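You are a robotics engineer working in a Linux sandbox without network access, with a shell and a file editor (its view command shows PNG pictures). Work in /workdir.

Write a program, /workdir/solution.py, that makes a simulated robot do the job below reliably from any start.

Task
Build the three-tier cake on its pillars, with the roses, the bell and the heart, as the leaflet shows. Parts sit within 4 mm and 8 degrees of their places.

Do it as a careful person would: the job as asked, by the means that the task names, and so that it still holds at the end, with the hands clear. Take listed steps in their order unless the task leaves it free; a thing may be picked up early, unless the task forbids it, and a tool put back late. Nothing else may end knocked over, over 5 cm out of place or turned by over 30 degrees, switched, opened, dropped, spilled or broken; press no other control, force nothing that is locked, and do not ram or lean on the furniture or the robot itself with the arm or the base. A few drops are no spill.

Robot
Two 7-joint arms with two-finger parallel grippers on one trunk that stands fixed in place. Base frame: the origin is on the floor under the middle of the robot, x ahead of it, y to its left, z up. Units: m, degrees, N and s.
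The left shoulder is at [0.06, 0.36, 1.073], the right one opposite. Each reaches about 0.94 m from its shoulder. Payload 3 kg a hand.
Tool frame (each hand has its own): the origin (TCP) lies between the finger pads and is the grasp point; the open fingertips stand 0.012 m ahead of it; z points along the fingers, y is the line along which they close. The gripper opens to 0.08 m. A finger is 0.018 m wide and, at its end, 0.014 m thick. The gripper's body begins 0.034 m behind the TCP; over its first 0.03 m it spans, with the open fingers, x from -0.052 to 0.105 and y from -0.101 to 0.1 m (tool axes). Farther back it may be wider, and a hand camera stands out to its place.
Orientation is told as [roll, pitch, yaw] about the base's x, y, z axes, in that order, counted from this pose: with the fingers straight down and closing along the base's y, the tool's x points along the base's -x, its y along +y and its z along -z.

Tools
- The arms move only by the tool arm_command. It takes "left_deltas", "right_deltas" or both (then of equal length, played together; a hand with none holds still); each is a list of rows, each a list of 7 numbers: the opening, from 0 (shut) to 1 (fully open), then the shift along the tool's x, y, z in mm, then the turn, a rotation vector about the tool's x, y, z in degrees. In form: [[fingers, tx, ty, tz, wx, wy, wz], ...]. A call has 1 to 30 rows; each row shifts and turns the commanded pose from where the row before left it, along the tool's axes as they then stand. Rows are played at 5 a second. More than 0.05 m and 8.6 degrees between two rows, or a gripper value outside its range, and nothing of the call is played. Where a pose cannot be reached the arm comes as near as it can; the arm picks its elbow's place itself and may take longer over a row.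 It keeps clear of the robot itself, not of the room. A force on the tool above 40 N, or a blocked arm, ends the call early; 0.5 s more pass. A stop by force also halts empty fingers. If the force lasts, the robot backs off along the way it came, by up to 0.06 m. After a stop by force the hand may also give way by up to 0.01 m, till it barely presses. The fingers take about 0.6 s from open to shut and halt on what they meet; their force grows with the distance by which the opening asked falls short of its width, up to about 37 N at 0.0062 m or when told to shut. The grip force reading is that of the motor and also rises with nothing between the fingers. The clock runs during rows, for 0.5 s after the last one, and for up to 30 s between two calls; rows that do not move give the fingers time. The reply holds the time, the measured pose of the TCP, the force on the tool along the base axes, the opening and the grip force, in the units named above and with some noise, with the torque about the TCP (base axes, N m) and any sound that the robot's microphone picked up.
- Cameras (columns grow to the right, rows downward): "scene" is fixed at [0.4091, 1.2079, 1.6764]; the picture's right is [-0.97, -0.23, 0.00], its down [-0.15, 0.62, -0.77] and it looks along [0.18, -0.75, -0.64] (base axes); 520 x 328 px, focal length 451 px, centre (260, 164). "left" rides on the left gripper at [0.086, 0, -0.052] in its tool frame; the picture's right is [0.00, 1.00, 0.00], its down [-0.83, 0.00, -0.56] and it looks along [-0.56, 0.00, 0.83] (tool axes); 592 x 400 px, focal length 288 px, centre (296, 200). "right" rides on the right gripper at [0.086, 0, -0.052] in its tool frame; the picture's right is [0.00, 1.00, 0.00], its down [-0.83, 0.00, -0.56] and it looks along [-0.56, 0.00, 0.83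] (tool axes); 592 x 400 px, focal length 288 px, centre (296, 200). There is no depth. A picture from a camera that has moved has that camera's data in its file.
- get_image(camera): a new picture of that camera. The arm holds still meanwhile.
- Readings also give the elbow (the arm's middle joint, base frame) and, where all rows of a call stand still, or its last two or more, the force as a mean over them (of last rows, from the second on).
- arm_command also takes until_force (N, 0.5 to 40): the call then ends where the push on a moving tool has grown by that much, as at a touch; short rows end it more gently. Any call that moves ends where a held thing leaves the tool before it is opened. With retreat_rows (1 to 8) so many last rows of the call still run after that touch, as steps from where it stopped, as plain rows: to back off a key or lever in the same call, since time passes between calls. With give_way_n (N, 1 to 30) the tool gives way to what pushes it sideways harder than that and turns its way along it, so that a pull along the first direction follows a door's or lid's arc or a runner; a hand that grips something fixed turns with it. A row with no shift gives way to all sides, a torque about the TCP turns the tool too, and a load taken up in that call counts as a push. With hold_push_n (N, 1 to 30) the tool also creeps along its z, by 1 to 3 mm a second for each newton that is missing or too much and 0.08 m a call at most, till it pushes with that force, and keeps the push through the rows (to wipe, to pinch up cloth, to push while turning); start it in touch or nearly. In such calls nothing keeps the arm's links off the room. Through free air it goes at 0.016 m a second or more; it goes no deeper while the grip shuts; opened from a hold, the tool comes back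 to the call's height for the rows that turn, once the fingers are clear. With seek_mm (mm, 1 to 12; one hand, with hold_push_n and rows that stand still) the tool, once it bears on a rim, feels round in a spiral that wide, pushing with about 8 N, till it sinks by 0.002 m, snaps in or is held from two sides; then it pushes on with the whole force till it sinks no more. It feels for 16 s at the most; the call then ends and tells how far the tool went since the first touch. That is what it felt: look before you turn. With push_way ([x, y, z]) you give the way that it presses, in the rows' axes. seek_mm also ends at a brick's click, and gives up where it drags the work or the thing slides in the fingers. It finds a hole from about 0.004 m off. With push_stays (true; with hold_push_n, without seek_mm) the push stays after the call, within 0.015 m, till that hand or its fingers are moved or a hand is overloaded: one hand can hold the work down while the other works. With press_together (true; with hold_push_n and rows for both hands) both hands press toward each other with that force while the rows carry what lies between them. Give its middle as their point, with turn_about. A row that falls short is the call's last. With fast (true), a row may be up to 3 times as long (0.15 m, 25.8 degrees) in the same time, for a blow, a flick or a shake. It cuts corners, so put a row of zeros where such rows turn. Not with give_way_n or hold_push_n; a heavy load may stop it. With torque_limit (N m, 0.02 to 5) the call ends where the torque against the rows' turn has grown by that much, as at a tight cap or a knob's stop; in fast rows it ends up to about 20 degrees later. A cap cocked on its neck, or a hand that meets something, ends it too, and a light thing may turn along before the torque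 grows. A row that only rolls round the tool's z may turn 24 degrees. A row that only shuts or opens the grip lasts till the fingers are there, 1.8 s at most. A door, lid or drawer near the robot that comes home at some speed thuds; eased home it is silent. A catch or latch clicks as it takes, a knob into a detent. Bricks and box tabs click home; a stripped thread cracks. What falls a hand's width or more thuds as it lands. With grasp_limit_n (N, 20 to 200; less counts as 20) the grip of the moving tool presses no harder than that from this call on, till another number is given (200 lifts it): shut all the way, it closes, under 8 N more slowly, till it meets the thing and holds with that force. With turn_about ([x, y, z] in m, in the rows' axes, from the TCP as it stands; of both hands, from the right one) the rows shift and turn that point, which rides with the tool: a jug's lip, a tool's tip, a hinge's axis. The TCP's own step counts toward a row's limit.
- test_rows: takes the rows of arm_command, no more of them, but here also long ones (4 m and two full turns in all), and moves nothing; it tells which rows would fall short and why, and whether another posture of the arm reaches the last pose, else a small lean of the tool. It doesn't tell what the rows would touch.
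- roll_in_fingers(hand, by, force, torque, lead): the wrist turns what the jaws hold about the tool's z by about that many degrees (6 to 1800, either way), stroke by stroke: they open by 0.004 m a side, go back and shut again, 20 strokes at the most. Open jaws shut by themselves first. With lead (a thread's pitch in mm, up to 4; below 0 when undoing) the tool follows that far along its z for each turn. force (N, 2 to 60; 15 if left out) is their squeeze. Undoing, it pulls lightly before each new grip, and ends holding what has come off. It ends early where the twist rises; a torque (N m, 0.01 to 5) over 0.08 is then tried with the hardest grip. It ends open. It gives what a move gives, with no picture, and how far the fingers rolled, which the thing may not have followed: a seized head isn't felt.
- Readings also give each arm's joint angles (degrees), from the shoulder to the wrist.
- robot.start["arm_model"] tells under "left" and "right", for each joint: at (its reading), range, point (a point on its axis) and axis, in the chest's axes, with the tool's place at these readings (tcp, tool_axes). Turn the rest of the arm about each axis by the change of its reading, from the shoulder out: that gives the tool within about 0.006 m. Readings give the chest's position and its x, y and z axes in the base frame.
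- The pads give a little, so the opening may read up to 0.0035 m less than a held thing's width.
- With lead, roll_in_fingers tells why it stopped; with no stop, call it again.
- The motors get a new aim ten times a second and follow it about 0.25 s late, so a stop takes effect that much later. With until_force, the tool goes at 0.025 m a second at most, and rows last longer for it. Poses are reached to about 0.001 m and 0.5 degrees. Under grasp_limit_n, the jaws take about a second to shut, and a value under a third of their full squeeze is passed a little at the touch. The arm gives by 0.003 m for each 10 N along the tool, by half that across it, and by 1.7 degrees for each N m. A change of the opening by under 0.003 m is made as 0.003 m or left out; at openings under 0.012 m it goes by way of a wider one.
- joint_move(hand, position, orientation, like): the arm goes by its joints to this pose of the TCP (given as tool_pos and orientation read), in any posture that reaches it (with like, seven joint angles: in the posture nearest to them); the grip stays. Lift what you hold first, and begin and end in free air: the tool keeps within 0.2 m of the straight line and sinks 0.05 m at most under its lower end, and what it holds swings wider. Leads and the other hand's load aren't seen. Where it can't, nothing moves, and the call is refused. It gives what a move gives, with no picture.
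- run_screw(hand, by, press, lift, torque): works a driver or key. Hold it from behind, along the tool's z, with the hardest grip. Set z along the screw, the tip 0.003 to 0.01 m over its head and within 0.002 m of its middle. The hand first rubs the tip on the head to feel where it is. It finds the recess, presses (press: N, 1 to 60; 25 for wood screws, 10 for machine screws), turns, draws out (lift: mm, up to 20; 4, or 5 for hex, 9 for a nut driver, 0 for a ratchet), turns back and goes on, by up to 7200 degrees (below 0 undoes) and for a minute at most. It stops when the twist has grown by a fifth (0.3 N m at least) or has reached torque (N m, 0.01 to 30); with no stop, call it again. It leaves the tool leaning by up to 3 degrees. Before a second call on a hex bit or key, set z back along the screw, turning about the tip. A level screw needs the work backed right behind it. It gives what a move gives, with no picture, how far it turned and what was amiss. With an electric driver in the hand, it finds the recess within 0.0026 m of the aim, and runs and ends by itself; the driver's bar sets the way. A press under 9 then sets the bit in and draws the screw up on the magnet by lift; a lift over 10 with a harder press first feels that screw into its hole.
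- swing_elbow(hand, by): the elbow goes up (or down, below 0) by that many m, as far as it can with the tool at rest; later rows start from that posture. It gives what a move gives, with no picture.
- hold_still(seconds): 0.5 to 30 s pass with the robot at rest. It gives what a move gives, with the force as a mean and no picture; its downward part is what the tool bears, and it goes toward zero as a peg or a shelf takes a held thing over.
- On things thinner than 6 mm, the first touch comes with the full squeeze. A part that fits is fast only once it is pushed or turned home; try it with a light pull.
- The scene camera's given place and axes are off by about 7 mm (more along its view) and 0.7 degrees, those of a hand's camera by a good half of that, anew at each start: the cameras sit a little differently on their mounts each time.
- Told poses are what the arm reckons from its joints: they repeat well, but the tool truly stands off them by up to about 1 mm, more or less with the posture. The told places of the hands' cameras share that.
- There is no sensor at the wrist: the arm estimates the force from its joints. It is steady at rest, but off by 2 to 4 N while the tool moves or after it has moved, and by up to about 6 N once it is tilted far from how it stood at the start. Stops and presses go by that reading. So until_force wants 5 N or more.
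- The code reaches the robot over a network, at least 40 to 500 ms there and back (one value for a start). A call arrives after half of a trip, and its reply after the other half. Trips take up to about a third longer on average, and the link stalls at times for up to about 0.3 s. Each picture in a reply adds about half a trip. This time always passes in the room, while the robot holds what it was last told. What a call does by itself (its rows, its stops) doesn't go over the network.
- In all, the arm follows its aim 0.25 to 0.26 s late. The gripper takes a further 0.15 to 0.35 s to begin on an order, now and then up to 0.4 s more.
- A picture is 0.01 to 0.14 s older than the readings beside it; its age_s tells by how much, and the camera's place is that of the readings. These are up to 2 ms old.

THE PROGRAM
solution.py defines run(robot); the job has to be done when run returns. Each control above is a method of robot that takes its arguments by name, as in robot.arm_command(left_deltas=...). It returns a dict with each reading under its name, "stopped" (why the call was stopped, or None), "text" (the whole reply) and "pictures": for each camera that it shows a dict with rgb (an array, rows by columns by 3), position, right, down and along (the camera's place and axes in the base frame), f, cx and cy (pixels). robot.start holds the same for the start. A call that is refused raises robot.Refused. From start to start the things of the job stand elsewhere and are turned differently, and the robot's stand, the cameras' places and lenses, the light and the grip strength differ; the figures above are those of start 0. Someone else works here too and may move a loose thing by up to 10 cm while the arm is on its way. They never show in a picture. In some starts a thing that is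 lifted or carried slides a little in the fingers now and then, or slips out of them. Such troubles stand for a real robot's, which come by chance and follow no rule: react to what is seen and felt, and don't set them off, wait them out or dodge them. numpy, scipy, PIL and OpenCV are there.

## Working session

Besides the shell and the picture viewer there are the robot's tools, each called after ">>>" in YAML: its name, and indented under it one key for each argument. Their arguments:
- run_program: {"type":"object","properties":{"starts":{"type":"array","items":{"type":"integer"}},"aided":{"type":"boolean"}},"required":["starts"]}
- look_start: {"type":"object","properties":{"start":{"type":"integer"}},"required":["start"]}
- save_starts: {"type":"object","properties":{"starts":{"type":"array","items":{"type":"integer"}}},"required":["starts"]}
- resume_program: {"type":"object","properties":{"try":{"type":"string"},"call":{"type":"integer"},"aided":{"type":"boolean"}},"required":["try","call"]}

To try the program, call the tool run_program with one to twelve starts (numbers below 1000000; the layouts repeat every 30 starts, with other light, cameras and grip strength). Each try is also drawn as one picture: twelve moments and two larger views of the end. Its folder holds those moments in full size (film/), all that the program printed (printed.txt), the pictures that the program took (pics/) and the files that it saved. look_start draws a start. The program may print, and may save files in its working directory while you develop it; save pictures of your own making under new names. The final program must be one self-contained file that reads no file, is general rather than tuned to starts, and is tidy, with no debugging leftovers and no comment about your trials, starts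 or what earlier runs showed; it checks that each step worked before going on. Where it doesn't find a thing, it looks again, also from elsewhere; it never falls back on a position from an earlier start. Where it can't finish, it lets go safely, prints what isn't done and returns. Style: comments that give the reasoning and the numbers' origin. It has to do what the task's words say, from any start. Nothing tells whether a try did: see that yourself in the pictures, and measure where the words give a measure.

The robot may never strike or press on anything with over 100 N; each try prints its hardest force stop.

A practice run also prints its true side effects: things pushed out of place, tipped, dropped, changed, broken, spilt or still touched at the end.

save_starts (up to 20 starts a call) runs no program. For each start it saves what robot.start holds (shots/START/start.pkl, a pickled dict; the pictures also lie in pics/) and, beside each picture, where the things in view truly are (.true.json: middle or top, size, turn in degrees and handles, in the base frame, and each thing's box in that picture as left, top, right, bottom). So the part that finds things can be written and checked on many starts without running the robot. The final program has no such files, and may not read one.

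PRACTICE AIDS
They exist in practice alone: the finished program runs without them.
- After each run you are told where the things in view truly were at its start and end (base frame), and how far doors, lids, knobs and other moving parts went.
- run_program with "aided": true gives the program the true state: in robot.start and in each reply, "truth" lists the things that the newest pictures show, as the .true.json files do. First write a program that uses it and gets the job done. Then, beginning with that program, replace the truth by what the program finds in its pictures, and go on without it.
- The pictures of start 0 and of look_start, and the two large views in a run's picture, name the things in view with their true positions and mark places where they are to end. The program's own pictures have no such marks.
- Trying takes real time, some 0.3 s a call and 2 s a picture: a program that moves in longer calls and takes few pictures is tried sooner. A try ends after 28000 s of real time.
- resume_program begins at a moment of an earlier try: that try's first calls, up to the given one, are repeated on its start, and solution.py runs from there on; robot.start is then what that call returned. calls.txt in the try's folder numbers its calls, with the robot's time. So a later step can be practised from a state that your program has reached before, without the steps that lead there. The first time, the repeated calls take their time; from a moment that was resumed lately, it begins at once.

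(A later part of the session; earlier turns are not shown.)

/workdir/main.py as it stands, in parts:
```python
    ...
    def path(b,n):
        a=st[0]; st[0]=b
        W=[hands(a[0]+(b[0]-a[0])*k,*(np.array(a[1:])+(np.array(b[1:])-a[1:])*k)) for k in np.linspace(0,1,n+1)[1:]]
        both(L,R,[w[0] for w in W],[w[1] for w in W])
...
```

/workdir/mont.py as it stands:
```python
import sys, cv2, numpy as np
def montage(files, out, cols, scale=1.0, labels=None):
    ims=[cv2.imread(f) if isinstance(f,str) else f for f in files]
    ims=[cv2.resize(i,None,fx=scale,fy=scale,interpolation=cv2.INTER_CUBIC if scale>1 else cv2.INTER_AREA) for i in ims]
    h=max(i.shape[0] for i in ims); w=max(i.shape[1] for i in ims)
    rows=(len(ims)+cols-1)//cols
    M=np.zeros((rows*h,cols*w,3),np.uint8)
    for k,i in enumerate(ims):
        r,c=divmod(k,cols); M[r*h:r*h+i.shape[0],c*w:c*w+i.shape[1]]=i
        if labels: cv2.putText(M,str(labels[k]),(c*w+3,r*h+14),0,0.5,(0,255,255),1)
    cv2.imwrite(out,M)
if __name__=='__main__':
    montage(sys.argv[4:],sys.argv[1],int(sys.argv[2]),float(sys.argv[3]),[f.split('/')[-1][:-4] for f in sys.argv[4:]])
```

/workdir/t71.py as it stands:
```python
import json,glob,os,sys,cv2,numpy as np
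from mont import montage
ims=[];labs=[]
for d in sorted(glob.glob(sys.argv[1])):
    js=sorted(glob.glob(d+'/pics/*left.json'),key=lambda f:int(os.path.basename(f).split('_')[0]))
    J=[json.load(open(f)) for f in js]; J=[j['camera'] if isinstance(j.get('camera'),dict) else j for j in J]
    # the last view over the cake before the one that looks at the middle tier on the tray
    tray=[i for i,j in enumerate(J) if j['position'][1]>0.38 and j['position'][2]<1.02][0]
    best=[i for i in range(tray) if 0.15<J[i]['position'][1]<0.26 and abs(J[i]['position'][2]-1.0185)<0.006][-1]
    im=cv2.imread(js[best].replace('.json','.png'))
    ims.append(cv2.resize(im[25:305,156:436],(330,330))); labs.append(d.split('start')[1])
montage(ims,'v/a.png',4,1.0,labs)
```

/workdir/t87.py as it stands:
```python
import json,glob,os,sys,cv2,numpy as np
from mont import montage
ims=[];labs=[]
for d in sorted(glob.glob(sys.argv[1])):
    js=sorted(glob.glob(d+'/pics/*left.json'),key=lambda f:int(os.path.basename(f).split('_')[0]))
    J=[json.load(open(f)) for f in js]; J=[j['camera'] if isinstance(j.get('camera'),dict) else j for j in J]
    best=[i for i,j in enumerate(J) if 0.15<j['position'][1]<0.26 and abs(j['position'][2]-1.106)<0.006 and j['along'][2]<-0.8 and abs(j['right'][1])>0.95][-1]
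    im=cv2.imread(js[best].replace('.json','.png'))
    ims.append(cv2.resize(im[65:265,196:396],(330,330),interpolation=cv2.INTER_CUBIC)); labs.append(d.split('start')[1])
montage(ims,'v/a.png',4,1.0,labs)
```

View /workdir/runs/079_start179/film.png

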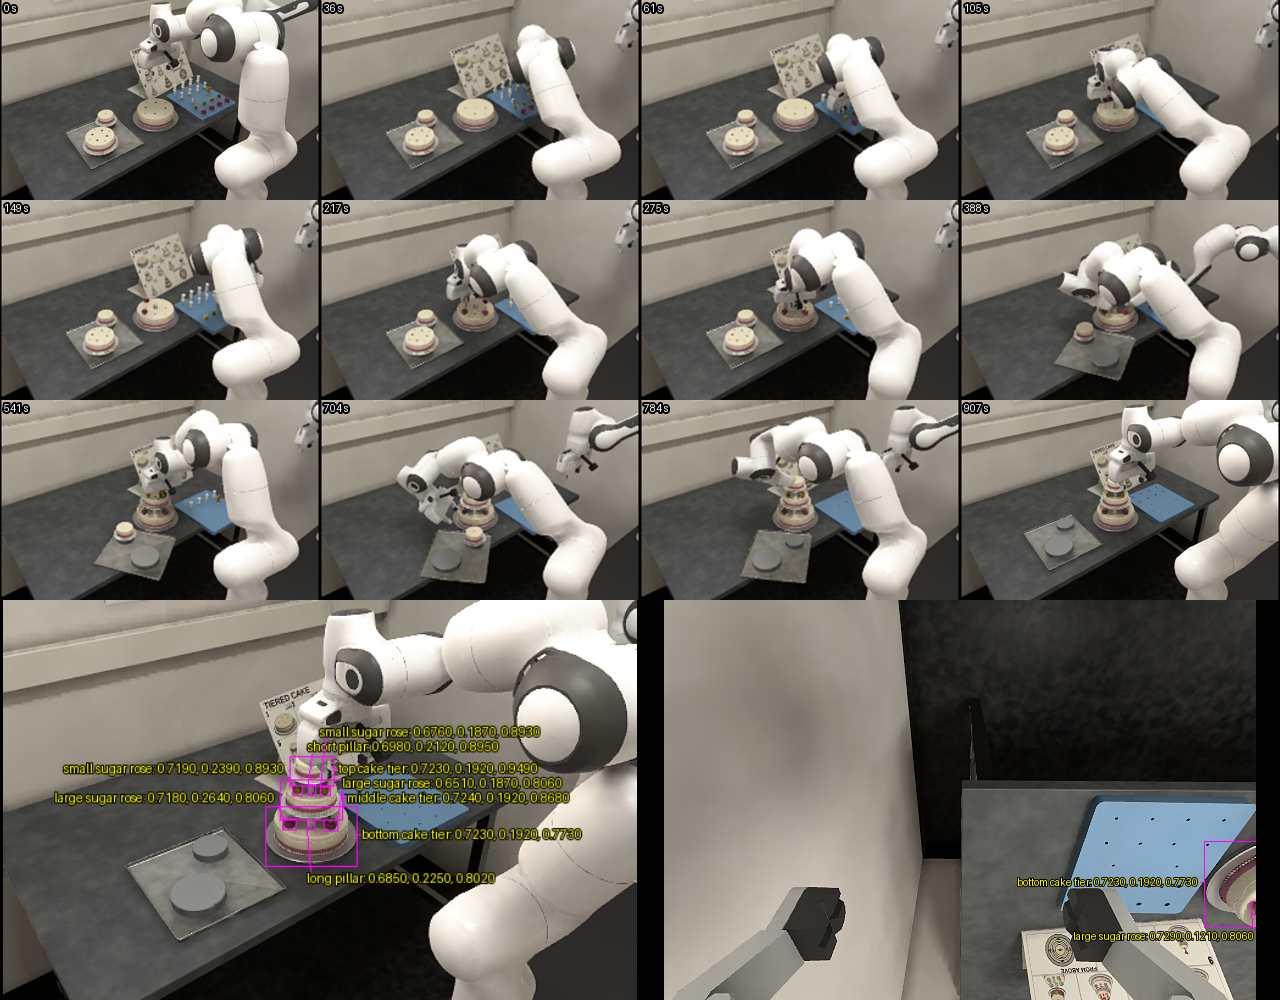

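```bash
cd /workdir; python3 t71.py 'runs/079*'; cp v/a.png v/b1.png; python3 t87.py 'runs/079*'; python3 - <<'E'
import cv2,numpy as np,glob,os,json
from mont import montage
a=cv2.imread('v/b1.png');b=cv2.imread('v/a.png');cv2.imwrite('v/b2.png',cv2.resize(np.hstack([a,b]),None,fx=0.6,fy=0.6,interpolation=cv2.INTER_AREA))
def pl(d): return sorted(glob.glob(d+'/pics/*left.png'),key=lambda f:int(os.path.basename(f).split('_')[0]))
p=pl('runs/079_start179'); q=pl('runs/077_start158')
t=[float(l.split()[1]) for l in open('runs/077_start158/calls.txt') if 'get_image' in l]
q=q[-len(t):]; sel=[i for i,x in enumerate(t) if 575<x<720][::3][:6]
ims=[cv2.imread(f)[::-1,::-1].copy() for f in p[-8:-5]+[q[i] for i in sel]]
montage(ims,'v/b3.png',3,0.8,['179']*3+[f'158 {t[i]:.0f}s' for i in sel])
E
cat runs/07[789]*/printed.txt | sort | uniq -c; cmp solution.py runs/079_start179/solution.py && echo identical
```

```text
      1 It is looked for: the left hand has lost its part.
      1 The bell has slipped at the lift and is taken again.
     30 The cake is built.
      1 The heart has slipped at the lift and is taken again.
      3 The large rose has missed its hole and is aimed again.
      3 The long pillar has slipped at the lift and is taken again.
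      4 The short pillar has slipped at the lift and is taken again.
      1 The small rose has missed its hole and is aimed again.
identical
```

View /workdir/v/b2.png

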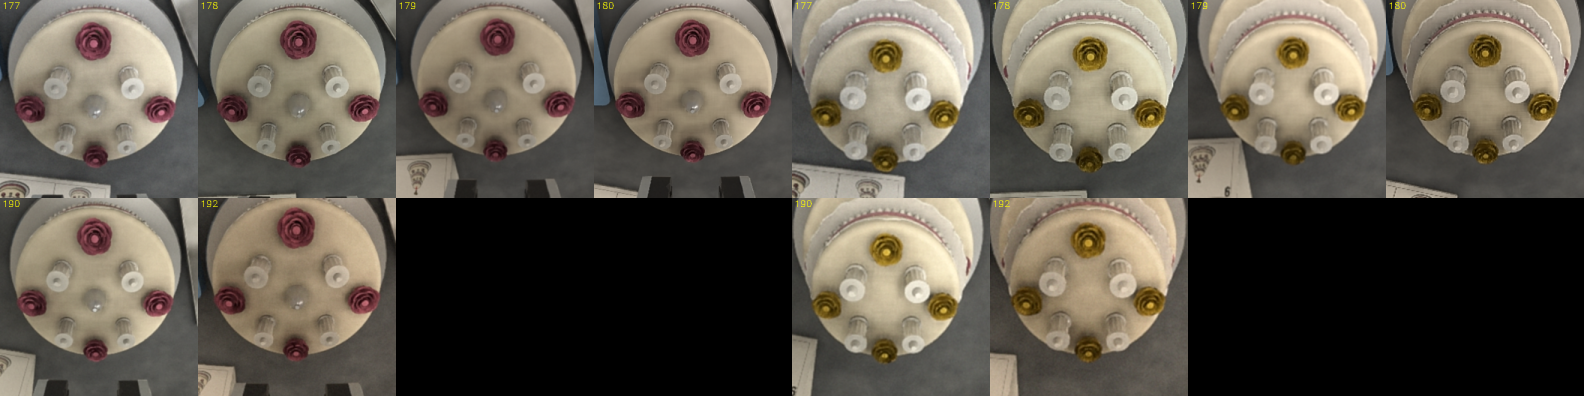

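View /workdir/v/b3.png

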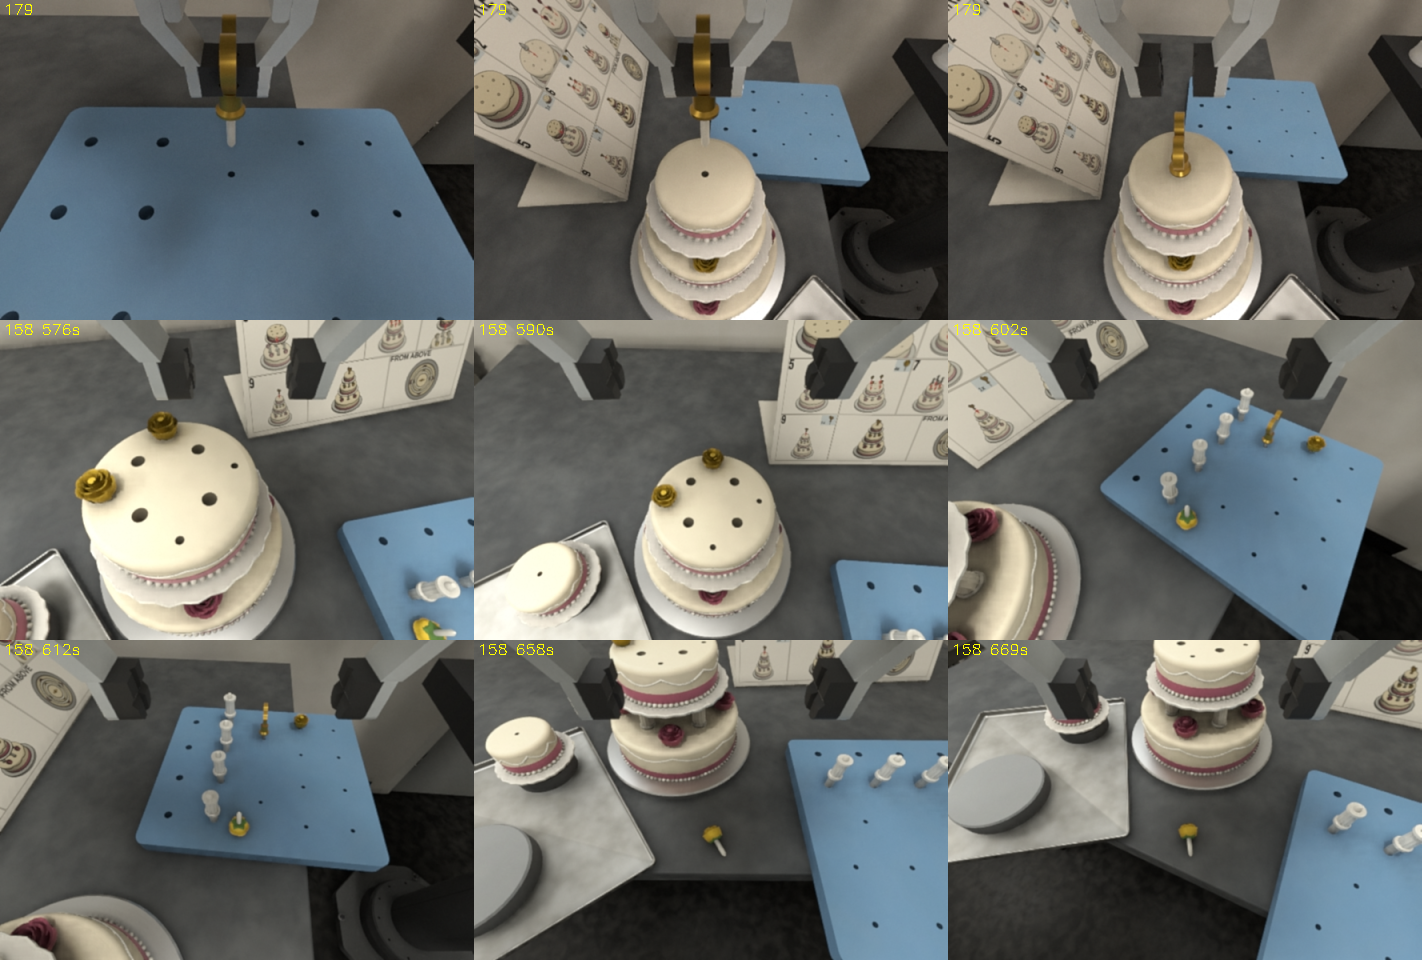

